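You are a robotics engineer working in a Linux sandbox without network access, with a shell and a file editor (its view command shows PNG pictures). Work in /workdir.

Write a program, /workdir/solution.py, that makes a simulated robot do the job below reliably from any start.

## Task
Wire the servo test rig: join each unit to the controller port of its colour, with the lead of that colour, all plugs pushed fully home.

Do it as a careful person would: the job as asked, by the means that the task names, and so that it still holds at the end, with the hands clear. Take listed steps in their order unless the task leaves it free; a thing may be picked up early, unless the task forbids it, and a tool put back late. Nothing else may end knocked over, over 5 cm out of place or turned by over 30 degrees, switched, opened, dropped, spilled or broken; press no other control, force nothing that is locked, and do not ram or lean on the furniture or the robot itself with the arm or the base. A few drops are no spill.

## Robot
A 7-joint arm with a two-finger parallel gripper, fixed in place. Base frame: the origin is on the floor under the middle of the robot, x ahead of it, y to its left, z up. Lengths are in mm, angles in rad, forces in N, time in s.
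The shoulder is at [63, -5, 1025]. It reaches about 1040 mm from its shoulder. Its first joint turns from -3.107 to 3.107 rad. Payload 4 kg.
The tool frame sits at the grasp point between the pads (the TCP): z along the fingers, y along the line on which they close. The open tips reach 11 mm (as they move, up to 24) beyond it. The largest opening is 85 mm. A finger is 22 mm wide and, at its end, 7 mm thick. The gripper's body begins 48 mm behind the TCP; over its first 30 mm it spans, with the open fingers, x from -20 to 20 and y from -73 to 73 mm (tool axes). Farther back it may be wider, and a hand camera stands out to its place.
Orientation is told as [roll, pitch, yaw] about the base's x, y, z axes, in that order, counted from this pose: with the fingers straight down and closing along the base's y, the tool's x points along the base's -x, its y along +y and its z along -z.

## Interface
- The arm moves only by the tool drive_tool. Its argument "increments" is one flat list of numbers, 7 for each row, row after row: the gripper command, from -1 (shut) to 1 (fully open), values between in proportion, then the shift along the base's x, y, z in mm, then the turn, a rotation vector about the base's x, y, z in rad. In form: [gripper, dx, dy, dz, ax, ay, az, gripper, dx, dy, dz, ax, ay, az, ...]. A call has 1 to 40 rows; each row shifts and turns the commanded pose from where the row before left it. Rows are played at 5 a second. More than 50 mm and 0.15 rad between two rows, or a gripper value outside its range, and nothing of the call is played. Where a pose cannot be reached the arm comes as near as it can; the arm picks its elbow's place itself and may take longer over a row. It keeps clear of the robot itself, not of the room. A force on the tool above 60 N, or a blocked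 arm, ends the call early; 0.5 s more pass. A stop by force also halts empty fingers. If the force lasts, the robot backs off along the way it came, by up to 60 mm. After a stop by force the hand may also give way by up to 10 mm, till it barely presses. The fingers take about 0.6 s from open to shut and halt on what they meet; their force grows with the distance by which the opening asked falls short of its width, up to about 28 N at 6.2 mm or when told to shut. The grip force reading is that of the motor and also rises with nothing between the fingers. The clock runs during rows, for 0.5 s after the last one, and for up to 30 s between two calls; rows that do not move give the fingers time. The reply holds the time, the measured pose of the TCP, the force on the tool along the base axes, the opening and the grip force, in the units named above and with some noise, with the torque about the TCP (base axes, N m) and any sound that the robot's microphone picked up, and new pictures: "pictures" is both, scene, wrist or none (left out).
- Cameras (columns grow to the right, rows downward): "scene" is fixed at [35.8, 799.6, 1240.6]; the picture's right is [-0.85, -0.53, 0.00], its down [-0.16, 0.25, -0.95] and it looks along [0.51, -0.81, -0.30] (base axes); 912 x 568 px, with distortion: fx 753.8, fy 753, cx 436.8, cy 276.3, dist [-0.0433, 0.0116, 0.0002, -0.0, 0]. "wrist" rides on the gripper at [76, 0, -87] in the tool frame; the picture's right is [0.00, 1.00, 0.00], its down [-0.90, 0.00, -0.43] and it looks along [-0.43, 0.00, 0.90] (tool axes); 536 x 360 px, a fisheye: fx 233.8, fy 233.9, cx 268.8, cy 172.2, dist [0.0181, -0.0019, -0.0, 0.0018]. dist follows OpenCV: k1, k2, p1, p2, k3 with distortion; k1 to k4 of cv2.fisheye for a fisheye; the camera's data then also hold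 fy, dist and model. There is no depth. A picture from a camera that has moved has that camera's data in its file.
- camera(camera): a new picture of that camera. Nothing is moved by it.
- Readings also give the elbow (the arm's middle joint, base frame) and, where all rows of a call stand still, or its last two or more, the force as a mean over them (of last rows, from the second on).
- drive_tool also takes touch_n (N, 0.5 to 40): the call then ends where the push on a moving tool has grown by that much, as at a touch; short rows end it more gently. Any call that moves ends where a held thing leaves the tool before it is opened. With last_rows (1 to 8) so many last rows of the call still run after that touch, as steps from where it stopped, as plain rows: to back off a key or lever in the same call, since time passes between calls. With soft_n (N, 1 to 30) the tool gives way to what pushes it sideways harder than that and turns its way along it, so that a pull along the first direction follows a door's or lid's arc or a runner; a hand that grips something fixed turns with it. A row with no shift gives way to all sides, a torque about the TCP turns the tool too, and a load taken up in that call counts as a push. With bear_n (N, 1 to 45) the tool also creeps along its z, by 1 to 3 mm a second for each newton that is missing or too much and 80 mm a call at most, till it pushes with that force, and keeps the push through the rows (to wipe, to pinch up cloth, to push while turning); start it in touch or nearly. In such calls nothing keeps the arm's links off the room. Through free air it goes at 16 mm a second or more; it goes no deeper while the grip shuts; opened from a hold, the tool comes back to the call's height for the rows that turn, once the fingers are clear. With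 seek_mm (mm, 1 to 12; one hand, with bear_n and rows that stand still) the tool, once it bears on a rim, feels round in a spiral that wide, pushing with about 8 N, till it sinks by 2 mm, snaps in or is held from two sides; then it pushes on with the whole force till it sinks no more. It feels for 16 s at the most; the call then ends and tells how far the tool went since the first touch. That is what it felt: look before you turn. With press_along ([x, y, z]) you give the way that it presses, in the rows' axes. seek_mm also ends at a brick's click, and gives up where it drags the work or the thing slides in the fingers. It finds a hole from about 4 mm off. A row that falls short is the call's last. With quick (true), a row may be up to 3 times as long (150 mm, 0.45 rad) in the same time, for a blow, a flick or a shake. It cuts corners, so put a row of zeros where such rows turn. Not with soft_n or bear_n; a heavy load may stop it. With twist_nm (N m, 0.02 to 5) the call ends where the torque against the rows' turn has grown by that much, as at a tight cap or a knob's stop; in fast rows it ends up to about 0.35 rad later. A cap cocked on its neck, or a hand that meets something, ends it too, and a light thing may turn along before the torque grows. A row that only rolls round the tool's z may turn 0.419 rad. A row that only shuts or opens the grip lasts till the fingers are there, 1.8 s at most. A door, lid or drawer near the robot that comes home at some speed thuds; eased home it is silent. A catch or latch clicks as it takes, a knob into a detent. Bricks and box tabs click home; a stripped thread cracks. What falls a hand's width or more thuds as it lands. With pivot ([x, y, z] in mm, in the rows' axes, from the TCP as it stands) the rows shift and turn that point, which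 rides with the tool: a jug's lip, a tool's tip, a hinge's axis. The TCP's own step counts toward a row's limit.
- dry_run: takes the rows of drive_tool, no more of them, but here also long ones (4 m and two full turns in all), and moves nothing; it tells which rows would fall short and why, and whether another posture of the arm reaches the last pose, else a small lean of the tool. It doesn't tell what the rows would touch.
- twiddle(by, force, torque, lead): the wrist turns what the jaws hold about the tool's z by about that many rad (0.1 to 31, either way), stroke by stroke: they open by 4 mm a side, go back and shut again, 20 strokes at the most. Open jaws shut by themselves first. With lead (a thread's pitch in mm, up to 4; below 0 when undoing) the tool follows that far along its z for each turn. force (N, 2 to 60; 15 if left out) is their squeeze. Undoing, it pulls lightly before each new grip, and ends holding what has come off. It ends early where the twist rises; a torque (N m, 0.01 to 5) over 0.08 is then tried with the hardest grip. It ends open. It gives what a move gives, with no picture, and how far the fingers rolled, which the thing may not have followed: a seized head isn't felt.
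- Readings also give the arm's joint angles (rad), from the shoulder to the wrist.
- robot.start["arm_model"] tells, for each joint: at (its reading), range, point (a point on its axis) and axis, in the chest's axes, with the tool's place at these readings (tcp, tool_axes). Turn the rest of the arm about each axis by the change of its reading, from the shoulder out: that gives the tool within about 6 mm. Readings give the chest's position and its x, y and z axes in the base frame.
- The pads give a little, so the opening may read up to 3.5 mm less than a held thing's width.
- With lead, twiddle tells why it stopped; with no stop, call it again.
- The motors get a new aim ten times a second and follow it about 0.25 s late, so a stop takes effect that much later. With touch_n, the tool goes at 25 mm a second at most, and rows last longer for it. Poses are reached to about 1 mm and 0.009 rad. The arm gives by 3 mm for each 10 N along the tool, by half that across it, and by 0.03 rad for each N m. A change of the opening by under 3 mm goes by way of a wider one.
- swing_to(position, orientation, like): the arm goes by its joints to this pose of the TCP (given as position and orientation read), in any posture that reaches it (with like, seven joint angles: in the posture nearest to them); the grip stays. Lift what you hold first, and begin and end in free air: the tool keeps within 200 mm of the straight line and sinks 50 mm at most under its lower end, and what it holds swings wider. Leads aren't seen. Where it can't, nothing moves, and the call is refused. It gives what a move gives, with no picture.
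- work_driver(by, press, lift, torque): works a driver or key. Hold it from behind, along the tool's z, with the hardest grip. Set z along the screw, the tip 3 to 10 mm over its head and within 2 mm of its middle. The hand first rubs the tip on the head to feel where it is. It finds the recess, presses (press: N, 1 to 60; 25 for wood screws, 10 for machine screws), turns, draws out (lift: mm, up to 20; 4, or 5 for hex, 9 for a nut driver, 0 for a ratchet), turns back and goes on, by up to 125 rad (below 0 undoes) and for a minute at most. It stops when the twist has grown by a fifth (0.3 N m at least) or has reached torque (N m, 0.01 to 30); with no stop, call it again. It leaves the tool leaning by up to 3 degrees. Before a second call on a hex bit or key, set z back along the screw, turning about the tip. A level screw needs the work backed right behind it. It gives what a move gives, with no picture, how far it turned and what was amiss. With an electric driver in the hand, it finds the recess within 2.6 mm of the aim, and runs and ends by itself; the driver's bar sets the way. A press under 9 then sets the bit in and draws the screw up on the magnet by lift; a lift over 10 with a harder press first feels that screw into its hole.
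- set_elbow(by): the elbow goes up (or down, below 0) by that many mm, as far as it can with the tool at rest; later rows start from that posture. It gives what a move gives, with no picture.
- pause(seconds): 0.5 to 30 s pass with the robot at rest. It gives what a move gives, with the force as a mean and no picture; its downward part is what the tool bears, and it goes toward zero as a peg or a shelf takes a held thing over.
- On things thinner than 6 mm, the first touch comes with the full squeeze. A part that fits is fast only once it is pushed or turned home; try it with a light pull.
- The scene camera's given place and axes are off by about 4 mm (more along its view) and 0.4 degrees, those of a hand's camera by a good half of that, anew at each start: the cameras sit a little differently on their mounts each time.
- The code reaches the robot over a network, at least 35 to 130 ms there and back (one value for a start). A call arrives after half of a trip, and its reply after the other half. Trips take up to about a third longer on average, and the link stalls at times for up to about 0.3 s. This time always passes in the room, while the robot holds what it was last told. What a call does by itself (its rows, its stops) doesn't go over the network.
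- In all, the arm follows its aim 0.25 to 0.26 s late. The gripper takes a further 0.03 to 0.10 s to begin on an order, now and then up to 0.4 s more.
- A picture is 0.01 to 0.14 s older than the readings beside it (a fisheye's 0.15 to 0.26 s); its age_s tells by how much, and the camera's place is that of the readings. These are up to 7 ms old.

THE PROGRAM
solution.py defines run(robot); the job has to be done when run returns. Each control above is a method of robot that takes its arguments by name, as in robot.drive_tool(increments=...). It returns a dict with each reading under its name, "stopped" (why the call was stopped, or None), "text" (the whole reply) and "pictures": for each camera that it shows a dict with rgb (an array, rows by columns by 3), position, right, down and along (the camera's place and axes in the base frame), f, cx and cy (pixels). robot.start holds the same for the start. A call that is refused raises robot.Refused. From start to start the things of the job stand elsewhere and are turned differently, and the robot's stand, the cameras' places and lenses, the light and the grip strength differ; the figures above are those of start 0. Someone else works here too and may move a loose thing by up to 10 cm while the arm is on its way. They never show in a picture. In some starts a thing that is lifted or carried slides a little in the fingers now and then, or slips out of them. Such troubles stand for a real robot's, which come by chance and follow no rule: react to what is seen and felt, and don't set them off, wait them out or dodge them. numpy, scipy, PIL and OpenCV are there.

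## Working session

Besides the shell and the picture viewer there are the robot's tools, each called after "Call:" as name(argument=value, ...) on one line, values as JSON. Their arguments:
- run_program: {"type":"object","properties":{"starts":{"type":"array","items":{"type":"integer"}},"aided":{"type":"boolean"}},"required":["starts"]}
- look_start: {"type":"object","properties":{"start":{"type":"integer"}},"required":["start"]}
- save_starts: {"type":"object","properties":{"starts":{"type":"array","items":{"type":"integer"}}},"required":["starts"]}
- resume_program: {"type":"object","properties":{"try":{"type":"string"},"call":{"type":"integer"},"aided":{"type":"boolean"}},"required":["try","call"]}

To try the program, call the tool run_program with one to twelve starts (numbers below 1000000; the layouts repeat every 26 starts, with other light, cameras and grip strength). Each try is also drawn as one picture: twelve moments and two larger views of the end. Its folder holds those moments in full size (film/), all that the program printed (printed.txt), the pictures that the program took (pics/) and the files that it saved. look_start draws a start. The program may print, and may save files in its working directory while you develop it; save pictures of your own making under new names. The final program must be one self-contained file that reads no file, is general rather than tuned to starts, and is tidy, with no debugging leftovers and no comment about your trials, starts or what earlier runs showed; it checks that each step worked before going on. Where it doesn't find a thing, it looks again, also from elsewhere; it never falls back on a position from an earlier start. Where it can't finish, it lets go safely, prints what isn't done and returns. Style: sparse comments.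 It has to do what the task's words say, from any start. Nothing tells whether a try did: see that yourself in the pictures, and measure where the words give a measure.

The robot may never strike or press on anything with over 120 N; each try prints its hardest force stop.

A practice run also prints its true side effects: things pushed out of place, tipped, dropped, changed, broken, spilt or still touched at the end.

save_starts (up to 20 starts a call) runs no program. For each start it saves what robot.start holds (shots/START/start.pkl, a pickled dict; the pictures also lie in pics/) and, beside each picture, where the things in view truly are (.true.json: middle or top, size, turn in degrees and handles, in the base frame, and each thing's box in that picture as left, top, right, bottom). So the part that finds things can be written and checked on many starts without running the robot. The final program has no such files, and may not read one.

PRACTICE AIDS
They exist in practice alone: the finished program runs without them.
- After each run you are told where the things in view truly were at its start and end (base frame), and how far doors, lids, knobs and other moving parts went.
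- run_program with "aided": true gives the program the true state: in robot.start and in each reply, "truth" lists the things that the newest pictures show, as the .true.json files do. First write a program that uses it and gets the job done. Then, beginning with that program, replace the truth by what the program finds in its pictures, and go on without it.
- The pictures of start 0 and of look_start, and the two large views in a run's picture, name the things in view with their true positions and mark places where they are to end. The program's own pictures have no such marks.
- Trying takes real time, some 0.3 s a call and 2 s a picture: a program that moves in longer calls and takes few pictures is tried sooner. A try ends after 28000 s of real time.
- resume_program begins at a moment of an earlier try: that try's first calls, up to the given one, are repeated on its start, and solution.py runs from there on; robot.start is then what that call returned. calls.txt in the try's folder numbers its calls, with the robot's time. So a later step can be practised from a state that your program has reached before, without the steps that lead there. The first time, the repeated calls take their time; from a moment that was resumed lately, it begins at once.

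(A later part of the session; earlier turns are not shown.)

View /tmp/s0.png

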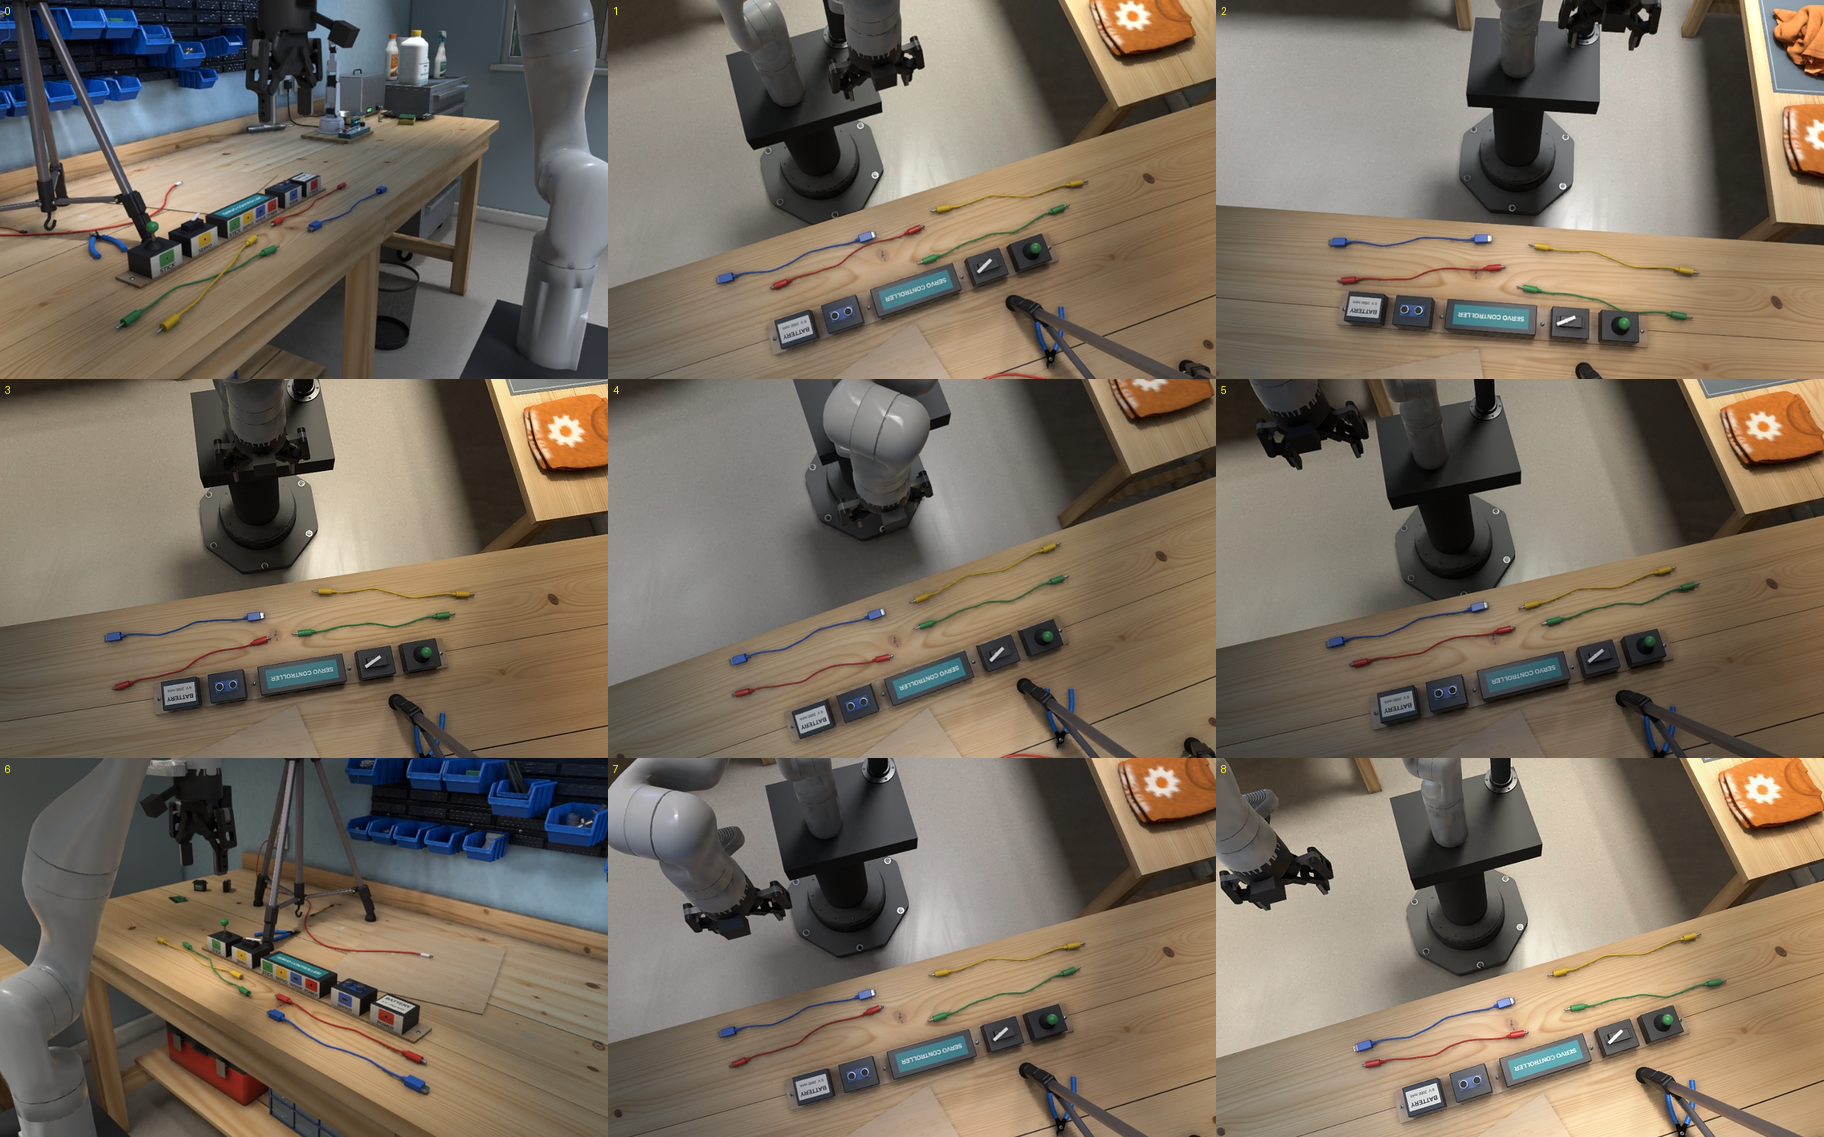

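View /tmp/w0.png

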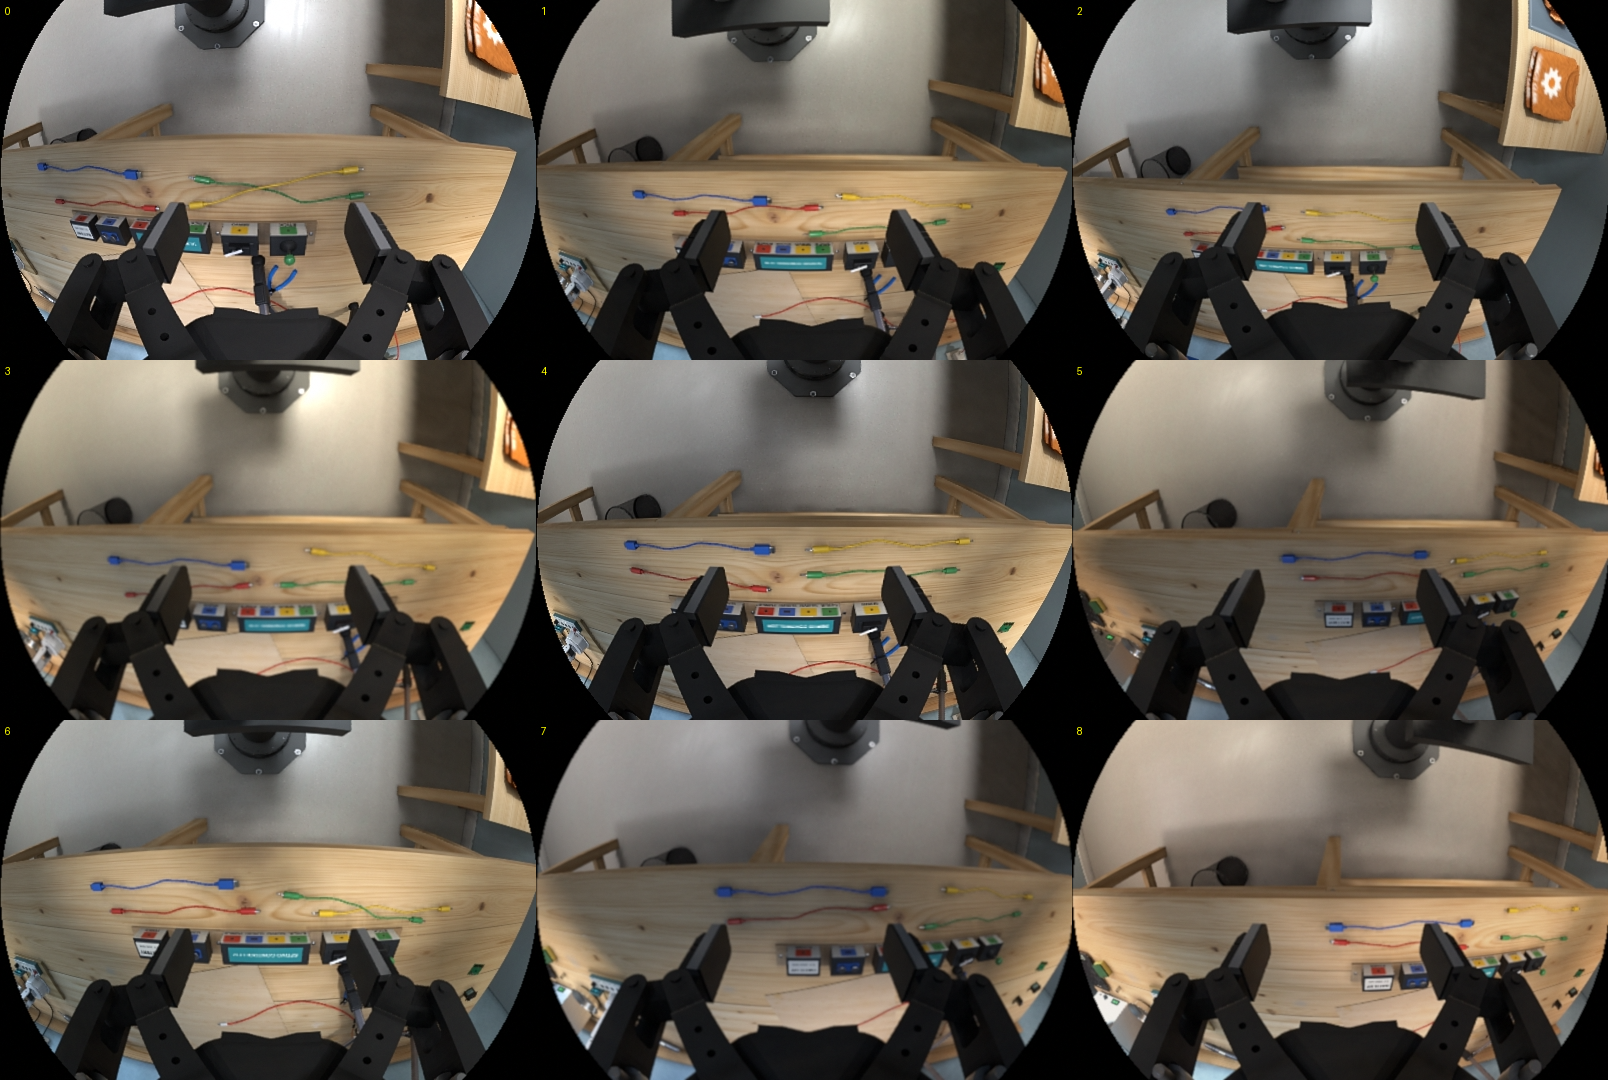

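View /tmp/s1.png

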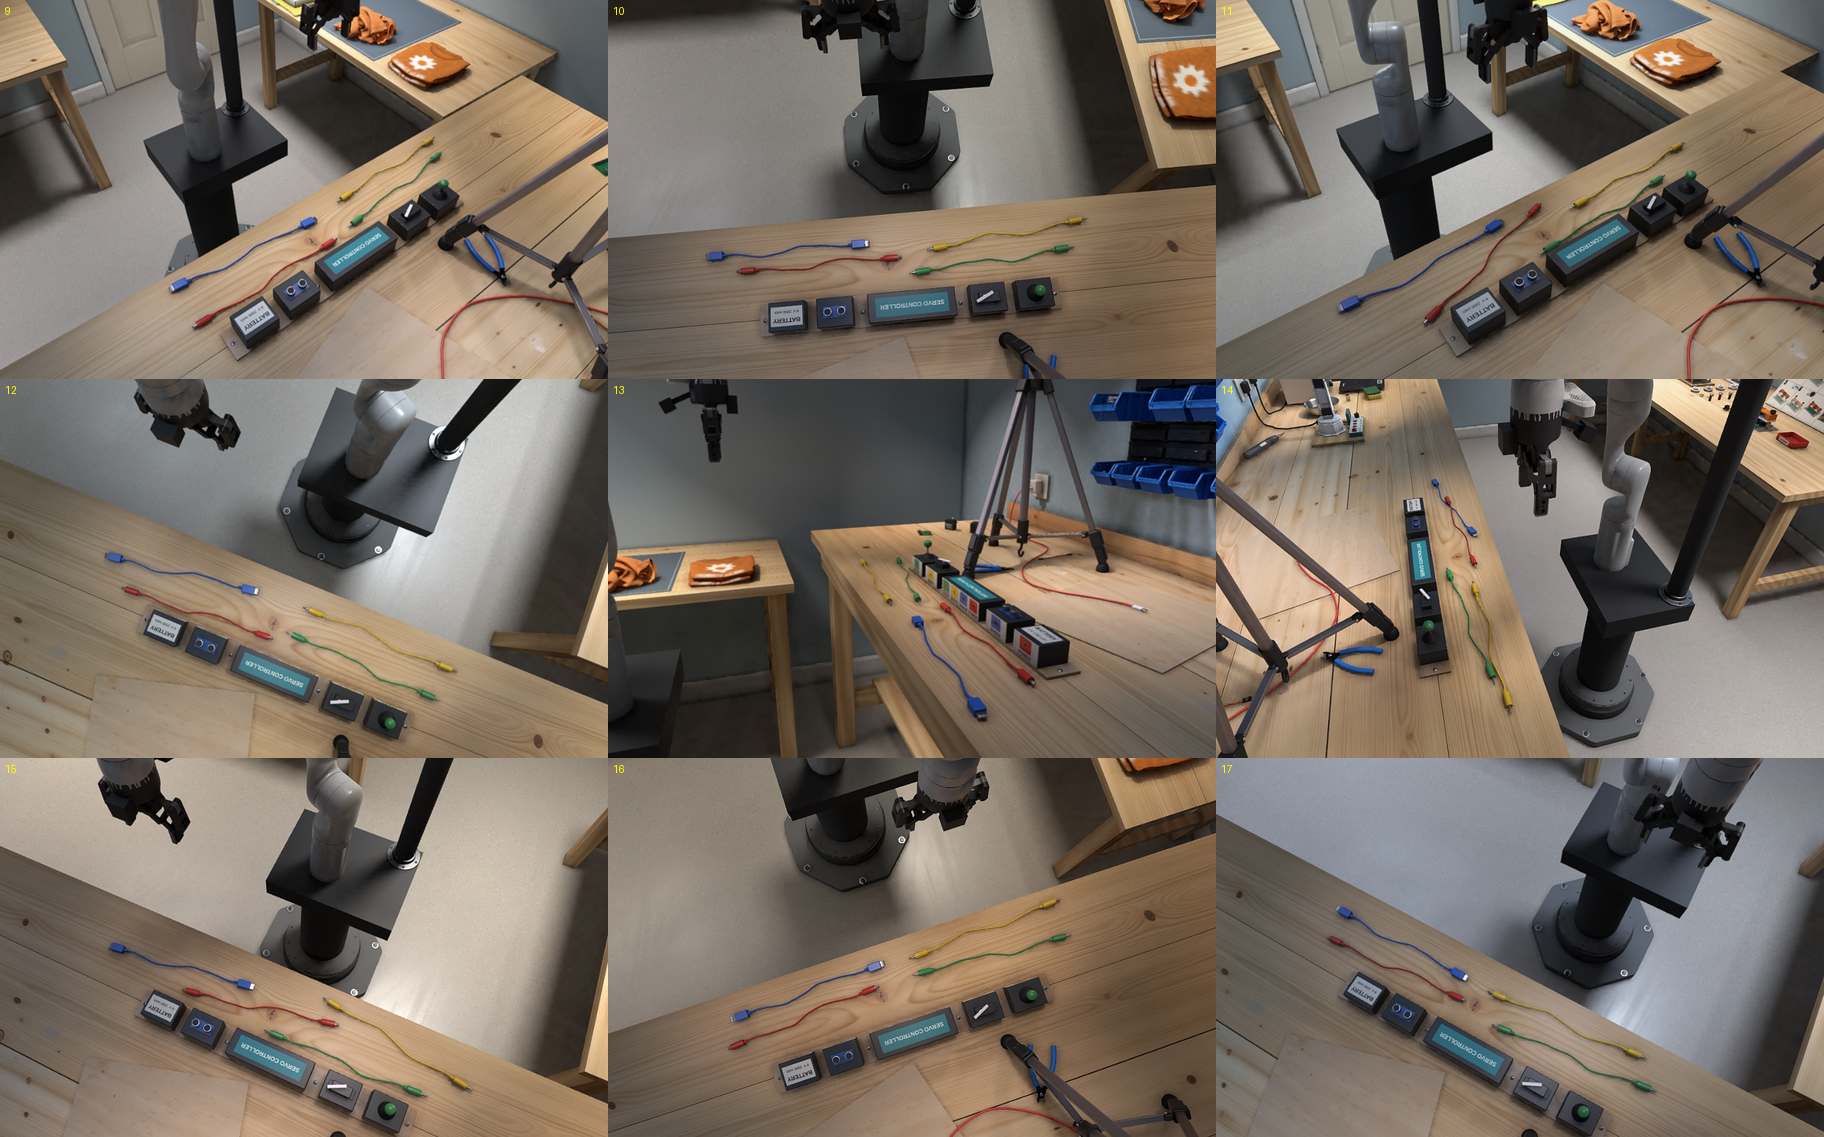

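View /tmp/s2.png

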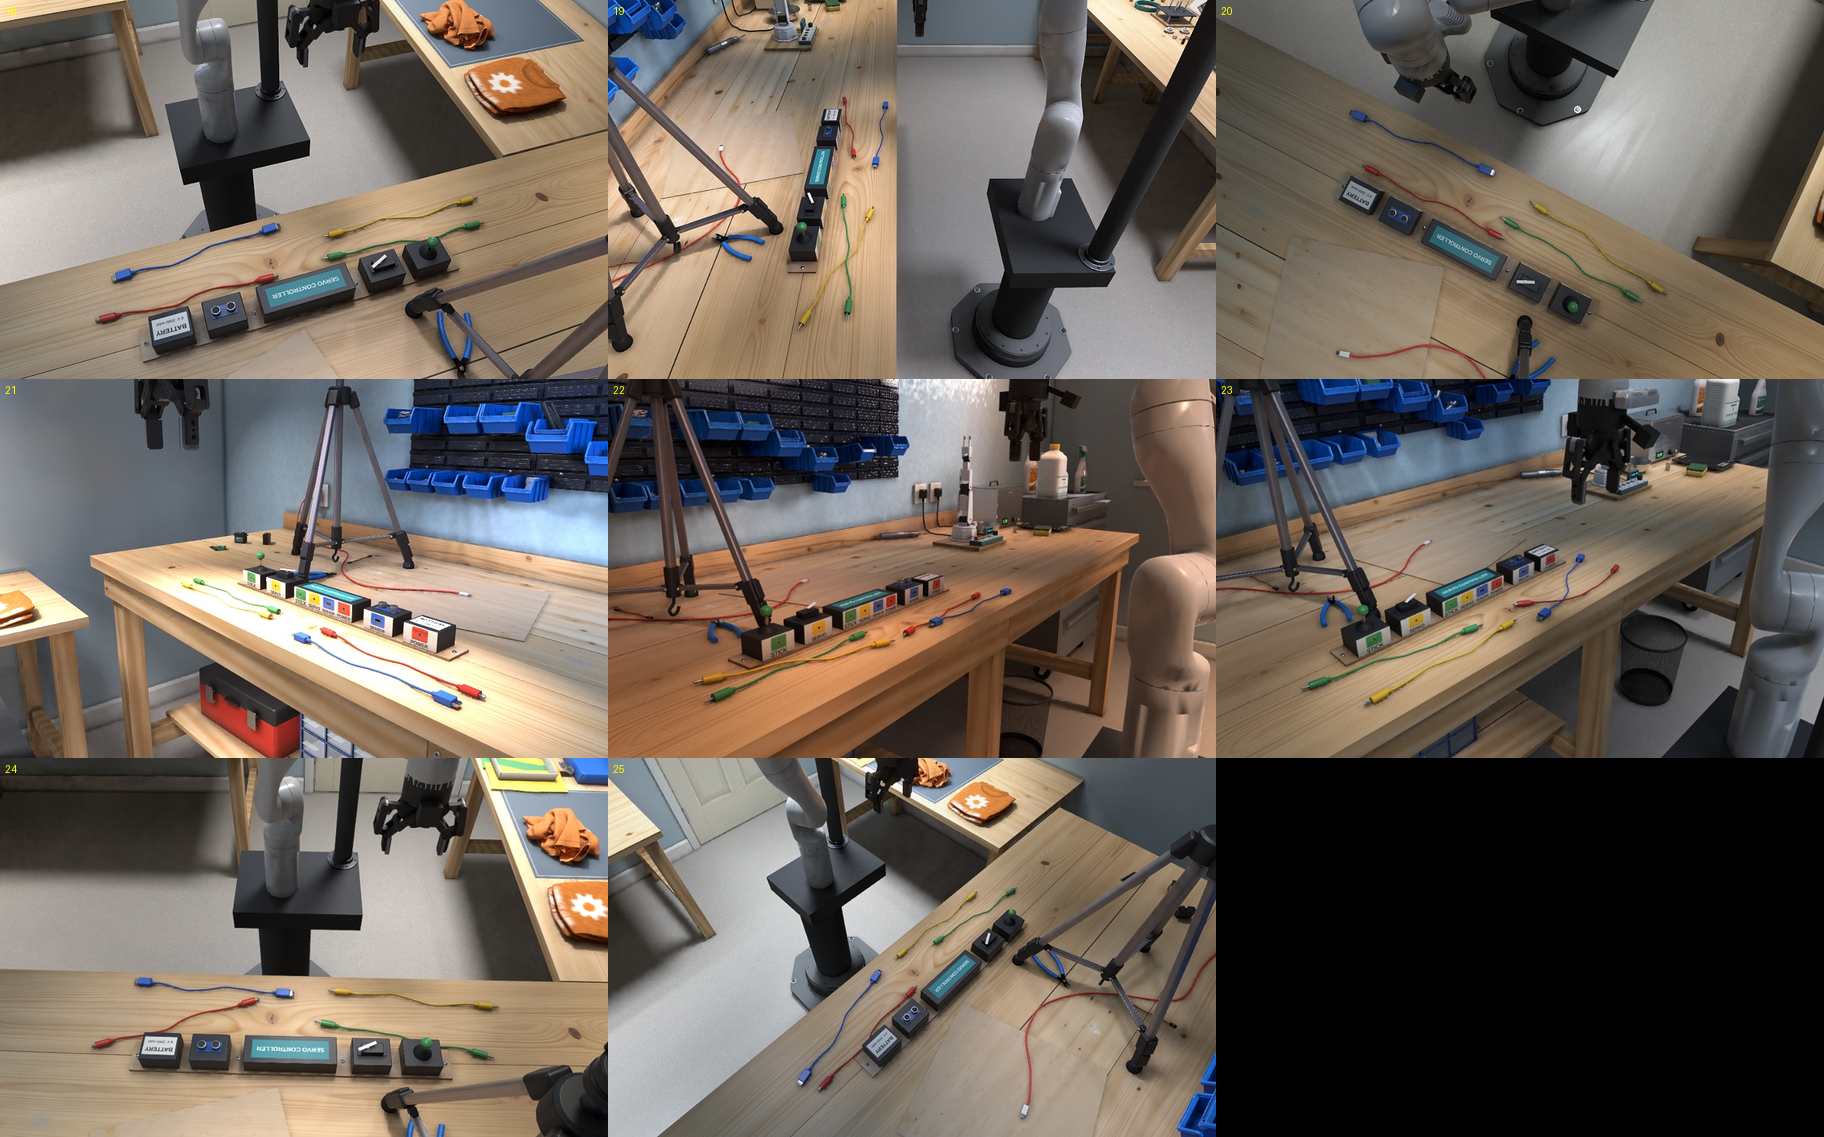

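```bash
cd /workdir; python3 -c "
import json,pickle,numpy as np
for s in range(26):
    d=pickle.load(open(f'shots/{s}/start.pkl','rb'))
    th={}
    for c in ('scene','wrist'):
        for t in json.load(open(f'shots/{s}/pics/000_{c}.true.json'))['things']:
            th[(t['name'],tuple(t['centre']))]=t
    w=d['pictures']['wrist']
    print(s,d['position'],d['orientation'],'chest',d['chest position'],'wf',w['f'],w['cx'],w['cy'],np.round(w['position']-np.array(d['position']),1),np.round(w['along'],3),'sc',d['pictures']['scene']['position'])
    print('    ',' '.join(f\"{k[0][0]}({k[1][0]:.0f},{k[1][1]:.0f},{k[1][2]:.0f}|{t['yaw']:.0f})\" for k,t in th.items() if 'plug' in k[0]), set(k[0] for k in th if 'plug' not in k[0] and 'lead' not in k[0]) or '')
"
```

```text
0 [401.3, 240.7, 1133.5] [0.0, 0.0, 0.0] chest [0.1, 0.1, 1024.8] wf 233.8 268.8 172.2 [-75.3   0.4  88.1] [ 0.43  -0.    -0.903] sc [  35.8  799.6 1240.6]
     g(552,413,856|7) g(518,122,856|-11) y(499,391,856|8) y(573,102,856|8) b(508,-23,856|-4) b(487,-316,856|-4) r(585,-1,856|0) r(586,-294,856|0) 
1 [337.1, 167.7, 1154.0] [-0.002, 0.0, 0.0] chest [-0.1, 0.2, 1024.8] wf 233.8 268.8 172.2 [-75.9   0.1  88.3] [ 0.431 -0.    -0.902] sc [ 727.4   76.3 1886.1]
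     g(573,483,856|3) g(588,185,856|3) y(532,543,856|-7) y(496,247,856|-7) b(505,78,856|0) b(499,-215,856|-3) r(521,179,856|5) r(544,-114,856|5) 
2 [346.6, 146.1, 1209.2] [0.0, 0.0, 0.0] chest [0.1, -0.0, 1024.6] wf 233.8 268.8 172.2 [-75.3  -0.2  87.8] [ 0.429 -0.001 -0.903] sc [ 873.4   40.7 1853.2]
     g(709,354,856|-6) g(676,58,856|-6) y(620,373,856|-6) y(589,76,856|-6) b(581,-45,856|5) b(609,-336,856|5) r(639,-13,856|9) r(686,-303,856|9) 
3 [375.7, 21.8, 1153.8] [0.0, 0.0, -0.002] chest [0.1, 0.0, 1024.8] wf 233.8 268.8 172.2 [-75.5  -0.3  87.8] [ 0.432 -0.    -0.902] sc [ 754.8    4.3 1903.9]
     g(617,355,856|-2) g(606,57,856|-2) y(579,407,856|-10) y(526,113,856|-10) b(557,-38,856|-1) b(554,-331,856|-1) r(609,-32,856|9) r(656,-321,856|9) 
4 [457.4, -45.7, 1123.9] [0.0, 0.0, 0.0] chest [-0.2, 0.0, 1024.8] wf 233.8 268.8 172.2 [-75.6  -0.3  88.3] [ 0.429 -0.002 -0.903] sc [ 681.7 -103.1 1904.8]
     g(643,267,856|-1) g(640,-31,856|-1) y(573,277,856|2) y(585,-21,856|2) b(585,-121,856|-1) b(580,-414,856|-1) r(675,-135,856|-5) r(647,-427,856|-5) 
5 [346.9, -145.3, 1199.7] [0.0, 0.0, 0.0] chest [-0.1, 0.2, 1024.9] wf 233.8 268.8 172.2 [-75.3  -0.1  87.7] [ 0.431  0.001 -0.902] sc [ 841.5   30.5 1851.7]
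     g(586,472,856|2) g(594,174,856|2) y(541,436,856|2) y(550,138,856|2) b(530,33,856|1) b(538,-259,856|1) r(589,76,856|0) r(590,-217,856|0) 
6 [373.2, 48.3, 1146.7] [0.0, 0.0, 0.0] chest [-0.0, -0.1, 1024.8] wf 233.8 268.8 172.2 [-76.   -0.3  88.3] [ 0.43   0.    -0.903] sc [-108.1 -617.1 1338.6]
     g(544,375,856|-9) g(483,84,856|-8) y(518,450,856|-1) y(521,152,856|-1) b(460,-29,856|1) b(463,-322,856|1) r(516,9,856|1) r(522,-285,856|1) 
7 [428.4, -145.2, 1157.0] [-0.002, 0.0, 0.002] chest [-0.1, -0.1, 1024.7] wf 233.8 268.8 172.2 [-75.6   0.   87.8] [ 0.43  -0.002 -0.903] sc [ 716.5   19.2 1903.1]
     g(603,424,856|4) g(622,126,856|4) y(552,453,856|-4) y(534,155,856|-4) b(537,-8,856|0) b(538,-301,856|0) r(572,1,856|6) r(604,-291,856|6) 
8 [363.6, -281.3, 1167.5] [0.0, 0.0, 0.0] chest [-0.1, 0.0, 1024.7] wf 233.8 268.8 172.2 [-75.9   0.1  88.1] [ 0.43  -0.    -0.903] sc [ 778.6  -58.  1878.6]
     g(642,432,856|-7) g(607,136,856|-7) y(533,423,856|-1) y(526,125,856|-1) b(556,-2,856|0) b(558,-295,856|0) r(624,5,856|-5) r(597,-287,856|-5) 
9 [288.2, 241.7, 1118.4] [0.0, 0.0, 0.0] chest [0.1, 0.1, 1024.9] wf 233.8 268.8 172.2 [-75.6   0.2  88.6] [ 0.429 -0.    -0.903] sc [ 964.3 -344.8 1620.9]
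     g(534,403,856|6) g(567,107,856|6) y(485,431,856|3) y(500,133,856|3) b(510,20,856|-5) b(483,-272,856|-5) r(578,22,856|-1) r(575,-272,856|-1) 
10 [354.8, -124.8, 1196.0] [0.0, 0.0, 0.0] chest [0.1, -0.1, 1024.9] wf 233.8 268.8 172.2 [-75.6   0.3  88.2] [ 0.43   0.001 -0.903] sc [ 837.1  -99.3 1883.1]
     g(653,264,856|4) g(673,-33,856|4) y(596,303,856|6) y(627,7,856|6) b(606,-156,856|0) b(605,-449,856|0) r(640,-92,856|0) r(640,-385,856|0) 
11 [448.2, 73.4, 1128.2] [0.0, 0.0, 0.0] chest [0.1, -0.1, 1024.8] wf 233.8 268.8 172.2 [-75.8   0.   87.9] [ 0.431  0.001 -0.902] sc [1075.2 -351.5 1584.6]
     g(618,336,856|3) g(634,38,856|3) y(566,454,856|2) y(578,156,856|2) b(534,-18,856|7) b(542,-311,856|-3) r(542,72,856|19) r(637,-205,856|19) 
12 [273.4, -258.5, 1185.2] [0.0, 0.0, 0.0] chest [0.1, -0.2, 1024.9] wf 233.8 268.8 172.2 [-76.3   0.   88. ] [ 0.43   0.    -0.903] sc [ 483.4  -20.  1924.4]
     g(517,303,856|-2) g(507,5,856|-2) y(449,317,856|-1) y(445,19,856|-1) b(454,-126,856|9) b(498,-415,856|9) r(531,-61,856|4) r(550,-353,856|4) 
13 [272.6, 259.3, 1147.5] [0.0, 0.0, 0.0] chest [-0.0, 0.1, 1024.9] wf 233.8 268.8 172.2 [-75.6   0.   87.8] [ 0.43   0.002 -0.903] sc [ 311.3 -840.2 1203.7]
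     g(709,356,856|-11) g(652,64,856|-11) y(614,372,856|-4) y(592,75,856|-4) b(608,-57,856|-5) b(581,-348,856|-5) r(686,-6,856|0) r(684,-300,856|0) 
14 [385.8, 250.1, 1171.5] [0.0, 0.0, 0.0] chest [0.0, 0.1, 1024.9] wf 233.8 268.8 172.2 [-75.4  -0.2  87.9] [ 0.43  -0.001 -0.903] sc [ 561.9  795.2 1531.2]
     g(489,362,856|8) g(529,67,856|8) y(472,428,856|1) y(478,130,856|1) b(447,-88,856|19) b(516,-372,856|10) r(464,33,856|6) r(490,-259,856|5) 
15 [362.7, -226.1, 1168.2] [0.0, 0.0, 0.0] chest [-0.1, 0.1, 1024.9] wf 233.8 268.8 172.2 [-75.9   0.6  88.4] [ 0.43   0.001 -0.903] sc [ 737.5  200.6 1875.8]
     g(529,374,856|2) g(539,76,856|2) y(477,452,856|-9) y(430,158,856|-9) b(468,-29,856|8) b(508,-319,856|8) r(472,165,856|11) r(528,-123,856|11) 
16 [404.0, 135.1, 1122.3] [0.0, 0.0, 0.0] chest [-0.1, 0.1, 1024.7] wf 233.8 268.8 172.2 [-75.6   0.   87.8] [ 0.432  0.    -0.902] sc [ 655.7  -18.2 1914.3]
     g(653,347,856|-4) g(631,50,856|-4) y(577,351,856|3) y(593,54,856|3) b(588,-44,856|2) b(598,-337,856|2) r(631,-70,856|4) r(652,-362,856|4) 
17 [360.1, 109.1, 1206.2] [0.0, 0.0, 0.0] chest [0.1, -0.0, 1024.8] wf 233.8 268.8 172.2 [-75.7  -0.3  88.3] [ 0.431 -0.001 -0.903] sc [ 846.5   87.1 1847.5]
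     g(634,271,856|7) g(668,-25,856|7) y(584,230,856|5) y(611,-67,856|5) b(611,-163,856|0) b(611,-456,856|0) r(655,-142,856|4) r(675,-435,856|4) 
18 [405.5, 153.5, 1200.7] [0.0, 0.0, 0.0] chest [0.0, -0.1, 1024.8] wf 233.8 268.8 172.2 [-75.9   0.2  88. ] [ 0.43  -0.    -0.903] sc [1034.7 -114.  1706.8]
     g(592,417,856|-3) g(576,119,856|-3) y(533,436,856|-1) y(527,138,856|-1) b(478,19,856|4) b(497,-274,856|4) r(583,-17,856|-2) r(574,-310,856|-2) 
19 [386.4, -249.3, 1163.6] [0.0, 0.0, 0.0] chest [-0.1, 0.1, 1024.9] wf 233.8 268.8 172.2 [-75.6   0.2  88.2] [ 0.429 -0.    -0.903] sc [ 437.9  784.4 1555.1]
     g(538,375,856|-3) g(576,79,856|6) y(619,398,856|-22) y(508,123,856|-18) b(502,-72,856|-4) b(482,-364,856|-4) r(566,-109,856|10) r(619,-398,856|10) 
20 [455.8, -62.7, 1122.0] [0.0, 0.0, 0.0] chest [-0.1, 0.1, 1024.7] wf 233.8 268.8 172.2 [-75.9   0.4  87.8] [ 0.43  -0.    -0.903] sc [ 596.4  146.1 1912.5]
     g(622,445,856|-4) g(602,148,856|-4) y(583,484,856|-7) y(546,188,856|-7) b(526,51,856|4) b(546,-241,856|4) r(637,131,856|0) r(636,-163,856|0) 
21 [329.7, -181.0, 1199.1] [0.0, 0.0, 0.0] chest [-0.1, 0.0, 1024.8] wf 233.8 268.8 172.2 [-75.7   0.1  88. ] [ 0.43  -0.002 -0.903] sc [  21.  -770.  1202.8]
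     g(642,308,856|1) g(648,10,856|1) y(602,294,856|3) y(616,-4,856|3) b(591,-137,856|0) b(593,-430,856|0) r(646,-149,856|-1) r(638,-442,856|-1) 
22 [382.1, -247.9, 1185.9] [0.0, 0.0, 0.0] chest [-0.0, -0.0, 1024.9] wf 233.8 268.8 172.2 [-76.3   0.2  87.9] [ 0.43  -0.001 -0.903] sc [ -22.4  691.9 1190.6]
     g(567,324,856|0) g(572,26,856|-1) y(624,303,856|-22) y(513,27,856|-22) b(501,-127,856|-3) b(488,-420,856|-3) r(511,-50,856|8) r(529,-344,856|4) 
23 [367.4, 82.0, 1143.8] [0.0, -0.002, -0.002] chest [0.1, 0.0, 1024.7] wf 233.8 268.8 172.2 [-75.8  -0.1  88.2] [ 0.431  0.    -0.902] sc [ -93.1  739.9 1396.3]
     g(600,501,856|-11) g(545,208,856|-11) y(499,446,856|1) y(506,149,856|1) b(482,68,856|10) b(597,-197,856|23) r(541,68,856|-33) r(501,-208,856|15) 
24 [388.1, 246.4, 1159.3] [0.0, 0.0, 0.0] chest [-0.2, -0.2, 1024.8] wf 233.8 268.8 172.2 [-75.5  -0.1  87.9] [ 0.43  -0.001 -0.903] sc [1076.7   59.8 1723.7]
     g(622,402,856|-18) g(563,109,856|-11) y(513,434,856|-5) y(486,138,856|-5) b(494,21,856|-4) b(475,-272,856|-4) r(517,-48,856|21) r(620,-323,856|21) 
25 [372.0, 58.8, 1175.8] [0.0, -0.002, -0.001] chest [0.0, -0.3, 1024.7] wf 233.8 268.8 172.2 [-75.7  -0.2  88.1] [ 0.429  0.002 -0.904] sc [ 946.7 -501.7 1717.5]
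     g(616,312,856|-7) g(579,16,856|-7) y(543,213,856|-1) y(538,-85,856|-1) b(541,-180,856|15) b(615,-464,856|15) r(636,-149,856|4) r(658,-441,856|4) 
```

```bash
cd /workdir; python3 -c "
import json,pickle,numpy as np
for s in range(26):
    d=pickle.load(open(f'shots/{s}/start.pkl','rb'))
    print(s,d['position'],d['joint angles'],d['elbow'], d['pictures']['wrist']['dist'], d['pictures']['scene']['f'])
print(d['arm_model'])
from PIL import Image
W=Image.new('RGB',(1500,600))
W.paste(Image.open('shots/13/pics/000_scene.png').crop((50,0,250,150)).resize((800,600),Image.LANCZOS),(0,0))
W.paste(Image.open('shots/22/pics/000_scene.png').crop((560,0,735,150)).resize((700,600),Image.LANCZOS),(800,0))
import numpy as np
Image.fromarray((255*(np.asarray(W)/255.)**0.6).astype('uint8')).save('/tmp/a.png')
"; pip list 2>/dev/null | head -30; which gcc g++
```

```text
0 [401.3, 240.7, 1133.5] [0.496, 0.257, -0.162, 1.285, 0.04, 1.604, 2.491] [157.7, 43.9, 1430.3] [ 0.0181 -0.0019 -0.      0.0018] 753.8
1 [337.1, 167.7, 1154.0] [0.307, 0.031, -0.243, 1.484, 0.009, 1.628, 2.592] [71.9, -0.3, 1442.6] [ 0.0181 -0.0019 -0.      0.0018] 759.6
2 [346.6, 146.1, 1209.2] [0.442, 0.038, -0.026, 1.297, 0.002, 1.806, 2.674] [75.4, 3.6, 1444.3] [ 0.0181 -0.0019 -0.      0.0018] 759.6
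3 [375.7, 21.8, 1153.8] [1.946, -0.489, 1.215, 1.534, 0.466, 1.766, 2.464] [138.6, -174.1, 1400.0] [ 0.0181 -0.0019 -0.      0.0018] 759.6
4 [457.4, -45.7, 1123.9] [0.819, 0.565, 1.67, 1.407, -0.574, 1.763, -2.396] [224.8, 162.0, 1378.7] [ 0.0181 -0.0019 -0.      0.0018] 756.4
5 [346.9, -145.3, 1199.7] [0.014, 0.021, 0.508, 1.347, -0.01, 1.775, -2.651] [72.6, -4.8, 1447.7] [ 0.0181 -0.0019 -0.      0.0018] 759.6
6 [373.2, 48.3, 1146.7] [1.998, -0.459, 1.241, 1.559, 0.438, 1.726, 2.421] [143.5, -164.0, 1403.6] [ 0.0181 -0.0019 -0.      0.0018] 759.6
7 [428.4, -145.2, 1157.0] [0.028, 0.204, 0.538, 1.295, -0.103, 1.669, -2.651] [147.4, -1.9, 1435.9] [ 0.0181 -0.0019 -0.      0.0018] 759.6
8 [363.6, -281.3, 1167.5] [-0.593, 0.244, 0.222, 1.19, -0.052, 1.714, -2.34] [139.1, -60.3, 1435.5] [ 0.0181 -0.0019 -0.      0.0018] 759.6
9 [288.2, 241.7, 1118.4] [0.81, 0.044, 0.0, 1.581, 0.0, 1.517, 2.332] [75.8, 10.2, 1445.8] [ 0.0181 -0.0019 -0.      0.0018] 669.8
10 [354.8, -124.8, 1196.0] [-0.042, 0.019, 0.375, 1.361, -0.007, 1.763, -2.726] [69.8, -6.0, 1441.9] [ 0.0181 -0.0019 -0.      0.0018] 759.6
11 [448.2, 73.4, 1128.2] [-0.443, 0.293, -0.878, 1.358, 0.223, 1.593, 2.733] [160.7, -56.7, 1428.6] [ 0.0181 -0.0019 -0.      0.0018] 754.3
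12 [273.4, -258.5, 1185.2] [-0.496, 0.051, 0.422, 1.365, -0.021, 1.73, -2.227] [77.4, -16.5, 1443.6] [ 0.0181 -0.0019 -0.      0.0018] 759.6
13 [272.6, 259.3, 1147.5] [0.873, 0.051, -0.007, 1.482, 0.0, 1.609, 2.26] [81.0, 14.2, 1441.3] [ 0.0181 -0.0019 -0.      0.0018] 725.6
14 [385.8, 250.1, 1171.5] [0.618, 0.241, -0.047, 1.178, 0.012, 1.723, 2.478] [144.8, 53.3, 1432.3] [ 0.0181 -0.0019 -0.      0.0018] 611.7
15 [362.7, -226.1, 1168.2] [-0.394, 0.154, 0.311, 1.304, -0.047, 1.691, -2.445] [119.6, -33.2, 1440.1] [ 0.0181 -0.0019 -0.      0.0018] 755.0
16 [404.0, 135.1, 1122.3] [-0.365, 0.232, -0.944, 1.45, 0.187, 1.553, 2.571] [142.1, -40.3, 1437.3] [ 0.0181 -0.0019 -0.      0.0018] 759.6
17 [360.1, 109.1, 1206.2] [0.326, 0.031, -0.019, 1.314, 0.0, 1.796, 2.796] [74.3, -3.1, 1446.9] [ 0.0181 -0.0019 -0.      0.0018] 753.6
18 [405.5, 153.5, 1200.7] [0.031, 0.206, -0.518, 1.159, 0.105, 1.803, 2.623] [140.9, -5.9, 1435.6] [ 0.0181 -0.0019 -0.      0.0018] 759.6
19 [386.4, -249.3, 1163.6] [-0.454, 0.236, 0.281, 1.216, -0.065, 1.698, -2.423] [146.9, -47.9, 1437.0] [ 0.0181 -0.0019 -0.      0.0018] 607.6
20 [455.8, -62.7, 1122.0] [0.778, 0.552, 1.648, 1.412, -0.56, 1.745, -2.368] [229.2, 147.1, 1380.7] [ 0.0181 -0.0019 -0.      0.0018] 759.6
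21 [329.7, -181.0, 1199.1] [-0.157, 0.031, 0.463, 1.34, -0.014, 1.773, -2.525] [72.8, -8.8, 1444.0] [ 0.0181 -0.0019 -0.      0.0018] 759.6
22 [382.1, -247.9, 1185.9] [-0.503, 0.232, 0.22, 1.145, -0.052, 1.768, -2.433] [142.0, -53.6, 1433.3] [ 0.0181 -0.0019 -0.      0.0018] 759.6
23 [367.4, 82.0, 1143.8] [2.089, -0.436, 1.264, 1.564, 0.419, 1.705, 2.346] [152.3, -146.3, 1407.0] [ 0.0181 -0.0019 -0.      0.0018] 759.6
24 [388.1, 246.4, 1159.3] [0.548, 0.239, -0.129, 1.222, 0.03, 1.681, 2.471] [145.1, 45.3, 1432.8] [ 0.0181 -0.0019 -0.      0.0018] 759.6
25 [372.0, 58.8, 1175.8] [2.011, -0.393, 1.278, 1.459, 0.384, 1.784, 2.471] [134.9, -134.0, 1415.9] [ 0.0181 -0.0019 -0.      0.0018] 581.8
{'at': [2.00975, -0.39235, 1.27776, 1.45857, 0.38415, 1.7846, 2.47191], 'range': [[-3.05433, 3.05433], [-2.19911, 2.19911], [-3.05433, 3.05433], [0.03491, 2.53073], [-3.05433, 3.05433], [-2.04204, 2.04204], [-3.05433, 3.05433]], 'point': [[60.0, 0.0, -128.4], [64.9, 2.3, 0.0], [104.8, -67.8, 194.4], [134.9, -136.3, 391.1], [290.7, -5.8, 437.9], [371.8, 58.5, 460.5], [371.8, 58.8, 293.1]], 'axis': [[0.0, 0.0, 1.0], [-0.9052, -0.425, 0.0], [-0.1625, 0.3461, -0.924], [-0.6375, 0.6779, 0.3661], [-0.7666, -0.6057, -0.2133], [-0.6199, 0.7847, -0.0001], [-0.001, -0.0007, 1.0]], 'slides': [False, False, False, False, False, False, False], 'tcp': [372.0, 58.9, 151.0], 'tool_axes': [[-1.0, 0.001, -0.001], [0.001, 1.0, 0.0007], [0.001, 0.0007, -1.0]]}which: no gcc in (/usr/local/sbin:/usr/local/bin:/usr/sbin:/usr/bin:/sbin:/bin)
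which: no g++ in (/usr/local/sbin:/usr/local/bin:/usr/sbin:/usr/bin:/sbin:/bin)
```

View /tmp/a.png

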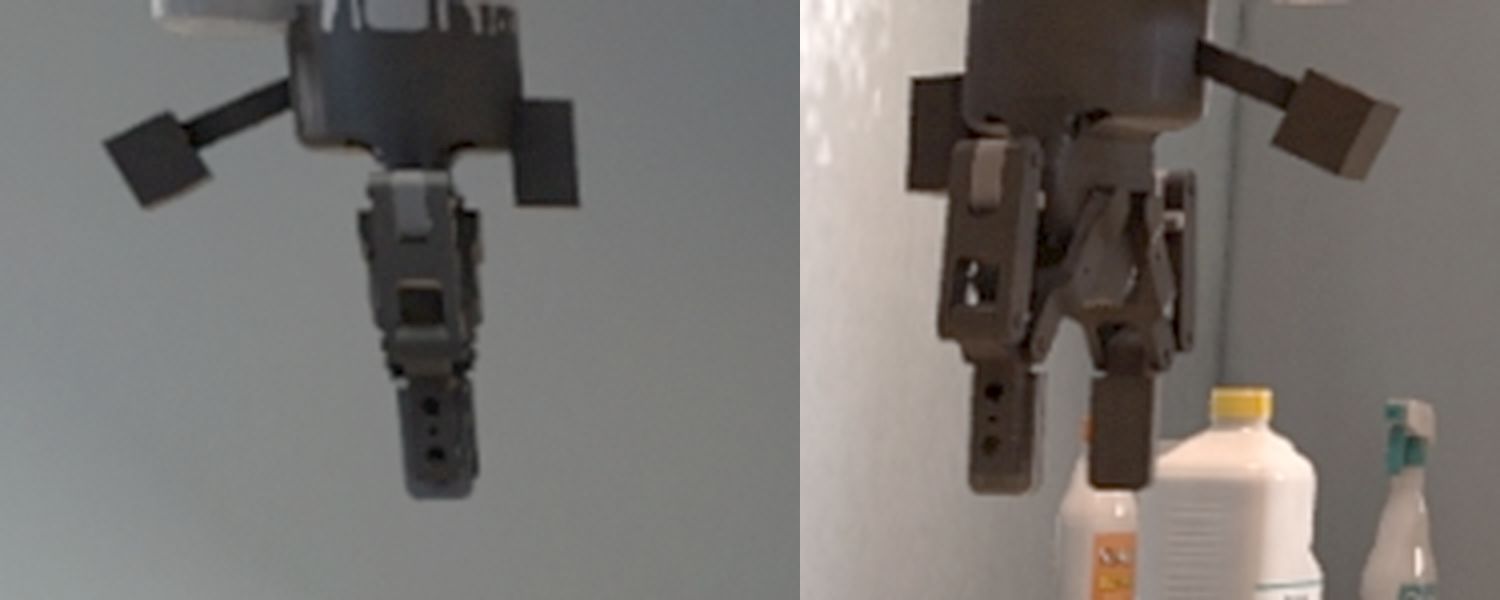

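```bash
mkdir -p /workdir/dev; cd /workdir/dev; cat > kin.py <<'E'
import numpy as np, pickle
from scipy.spatial.transform import Rotation as Rot
from scipy.optimize import least_squares
R0=np.diag([-1.,1,-1])
class Arm:
    def __init__(s,st):
        m=st['arm_model']; s.at=np.array(m['at']); s.rng=np.array(m['range']); s.pt=np.array(m['point']); s.ax=np.array(m['axis']); s.ax/=np.linalg.norm(s.ax,axis=1)[:,None]
        s.tcp=np.array(m['tcp']); s.axes=np.array(m['tool_axes']).T; s.c=np.array(st['chest position'])
    def fk(s,q,pts=False):
        R=np.eye(3); t=np.zeros(3); P=[]
        for a,p,d in zip(s.ax,s.pt,np.array(q)-s.at):
            P.append(R@p+t+s.c)
            Q=Rot.from_rotvec(a*d).as_matrix(); t=t+R@(p-Q@p); R=R@Q
        if pts: return np.array(P)
        return R@s.tcp+t+s.c, R@s.axes
    def ik(s,p,R,like,w=0.5):
        def f(q):
            a,B=s.fk(q); return np.r_[a-p,300*Rot.from_matrix(B@R.T).as_rotvec(),w*(q-like)]
        r=least_squares(f,np.clip(like,s.rng[:,0]+.02,s.rng[:,1]-.02),bounds=(s.rng[:,0]+.01,s.rng[:,1]-.01)); return r.x,np.linalg.norm(r.fun[:6])
def tool(yaw,lean): return Rot.from_euler('xyz',[0,-lean,yaw]).as_matrix()@R0
if __name__=='__main__':
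    np.set_printoptions(precision=2,suppress=True,linewidth=150)
    A=Arm(pickle.load(open('../shots/0/start.pkl','rb')))
    for s in (3,4,8,25):
        d=pickle.load(open(f'../shots/{s}/start.pkl','rb')); p,R=A.fk(d['joint angles']); print(p-d['position'],Rot.from_matrix(R@R0).as_euler('xyz'))
    print(A.fk(np.zeros(7),True),A.fk(np.zeros(7)))
    for like in ([0,0.3,0,1.5,0,1.3,3],[0.4,0.5,0.5,1.5,2.8,-1.3,0],[-0.4,0.5,-0.5,1.5,-2.8,-1.3,0],[0.4,0.5,0.5,1.5,-2.8,-1.3,0]):
        print(like)
        for p,y in (((600,0,880),0),((730,300,880),0),((730,-350,880),0),((700,350,860),1.57),((675,-435,860),-1.57),((450,20,860),-1.57),((450,-100,860),1.57),((530,543,860),1.57)):
            q,e=A.ik(np.array(p),tool(y,0.35),np.array(like)); print('  ',p,y,q,round(e,1),A.fk(q,True)[3])
E
python3 kin.py
```

```text
[0.56 0.23 0.12] [ 0. -0. -0.]
[-0.16  0.22 -0.23] [ 0.  0. -0.]
[-0.34  0.34  0.05] [-0.  0.  0.]
[-0.06  0.5  -0.26] [ 0. -0. -0.]
[[  60.1     0.1   896.4 ]
 [  60.15   -5.27 1024.8 ]
 [  60.1   -11.62 1235.13]
 [  60.06   -5.33 1445.52]
 [  60.08    1.09 1653.99]
 [  60.01    1.23 1759.86]
 [  60.      1.45 1927.36]] (array([  60.  ,    1.44, 2069.36]), array([[-1.,  0.,  0.],
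       [-0., -1., -0.],
       [ 0., -0.,  1.]]))
[0, 0.3, 0, 1.5, 0, 1.3, 3]
   (600, 0, 880) 0 [-0.07  0.52 -0.1   1.82  0.11  0.45  3.04] 0.0 [ 268.96  -20.07 1389.53]
   (730, 300, 880) 0 [0.53 0.94 0.1  0.96 0.1  0.94 2.61] 0.0 [ 357.62  166.51 1271.49]
   (730, -350, 880) 0 [-0.92  1.43 -1.74  0.96  1.61  1.41  3.04] 25.9 [ 301.2  -338.72 1090.56]
   (700, 350, 860) 1.57 [-0.1   1.34 -1.5   1.45  1.6   1.11  3.04] 133.4 [ 465.46  -52.93 1125.21]
   (675, -435, 860) -1.57 [-0.41  1.16  0.35  0.55 -0.02  1.27  2.1 ] 0.0 [ 412.5  -160.12 1189.8 ]
   (450, 20, 860) -1.57 [ 0.81  0.59  0.72  1.95 -0.04  0.79  1.43] 0.0 [ 230.    167.12 1371.69]
   (450, -100, 860) 1.57 [-0.11  0.61  0.56  1.83  2.47 -1.11  2.6 ] 0.0 [ 302.23  -32.67 1367.41]
   (530, 543, 860) 1.57 [ 0.3   1.45 -1.71  1.24  1.61  1.35  3.04] 53.6 [ 462.14  111.18 1082.  ]
[0.4, 0.5, 0.5, 1.5, 2.8, -1.3, 0]
   (600, 0, 880) 0 [ 0.24  0.53  0.34  1.83  2.74 -0.48  0.36] 0.0 [ 269.95   45.2  1386.73]
   (730, 300, 880) 0 [ 0.7   0.98  0.53  0.97  2.79 -0.96 -0.29] 0.0 [ 332.54  220.36 1257.94]
   (730, -350, 880) 0 [-0.45  1.03  0.33  0.8   2.61 -1.09  0.77] 0.0 [ 383.12 -160.59 1241.4 ]
   (700, 350, 860) 1.57 [ 0.38  1.11  0.06  0.66  2.74 -1.27  1.31] 0.0 [ 411.72  134.65 1212.78]
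   (675, -435, 860) -1.57 [-0.32  1.2   0.76  0.56  2.72 -1.29 -0.92] 0.0 [ 431.59 -131.06 1172.8 ]
   (450, 20, 860) -1.57 [ 1.08  0.84  1.25  1.95  2.59 -0.92 -1.19] 0.0 [ 217.86  274.55 1302.21]
   (450, -100, 860) 1.57 [-0.56  0.57 -0.1   1.82  2.82 -0.94  2.25] 0.0 [ 249.83 -124.53 1379.1 ]
   (530, 543, 860) 1.57 [ 0.74  0.97 -0.01  0.96  2.85 -0.99  0.96] 0.0 [ 319.42  231.56 1261.97]
[-0.4, 0.5, -0.5, 1.5, -2.8, -1.3, 0]
   (600, 0, 880) 0 [-0.24  0.55 -0.34  1.82 -2.74 -0.48 -0.36] 0.0 [ 270.61  -56.5  1384.73]
   (730, 300, 880) 0 [ 0.37  0.97 -0.29  0.94 -2.65 -0.99 -0.73] 0.0 [ 383.62  120.71 1265.35]
   (730, -350, 880) 0 [-0.72  1.07 -0.52  0.78 -2.82 -1.05  0.41] 0.0 [ 332.48 -247.36 1228.92]
   (700, 350, 860) 1.57 [ 0.18  1.2  -0.75  0.64 -2.74 -1.27  1.03] 0.0 [ 445.23   62.34 1182.64]
   (675, -435, 860) -1.57 [-0.51  1.16 -0.06  0.54 -2.76 -1.29 -1.16] 0.0 [ 394.98 -191.99 1192.22]
   (450, 20, 860) -1.57 [ 0.4   0.51  0.12  1.93 -2.77 -0.84 -2.13] 0.0 [ 253.45   75.41 1390.86]
   (450, -100, 860) 1.57 [-1.16  0.93 -1.18  1.8  -2.56 -1.03  1.39] 0.0 [ 183.37 -310.5  1280.72]
   (530, 543, 860) 1.57 [ 0.48  1.09 -0.76  0.94 -2.65 -1.02  0.55] 0.0 [ 392.53  163.84 1224.28]
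[0.4, 0.5, 0.5, 1.5, -2.8, -1.3, 0]
   (600, 0, 880) 0 [-0.06  0.52 -0.08  1.82 -3.04 -0.45 -0.08] 0.0 [ 268.94  -17.6  1389.67]
   (730, 300, 880) 0 [ 0.53  0.94  0.1   0.96 -3.04 -0.94 -0.53] 0.0 [ 357.27  167.29 1271.39]
   (730, -350, 880) 0 [-0.66  1.04 -0.3   0.78 -3.04 -1.03  0.5 ] 0.0 [ 343.6  -225.15 1239.2 ]
   (700, 350, 860) 1.57 [ 0.24  1.15 -0.45  0.65 -3.04 -1.24  1.13] 0.0 [ 432.59   86.15 1200.69]
   (675, -435, 860) -1.57 [-0.44  1.16  0.23  0.55 -3.04 -1.27 -1.08] 0.0 [ 407.53 -168.73 1191.73]
   (450, 20, 860) -1.57 [ 0.69  0.55  0.54  1.94 -3.04 -0.79 -1.85] 0.0 [ 236.41  137.88 1381.18]
   (450, -100, 860) 1.57 [-0.93  0.68 -0.68  1.8  -3.04 -0.9   1.85] 0.0 [ 210.68 -213.61 1354.57]
   (530, 543, 860) 1.57 [ 0.6   1.01 -0.39  0.95 -3.04 -0.97  0.75] 0.0 [ 356.68  194.58 1251.3 ]
```

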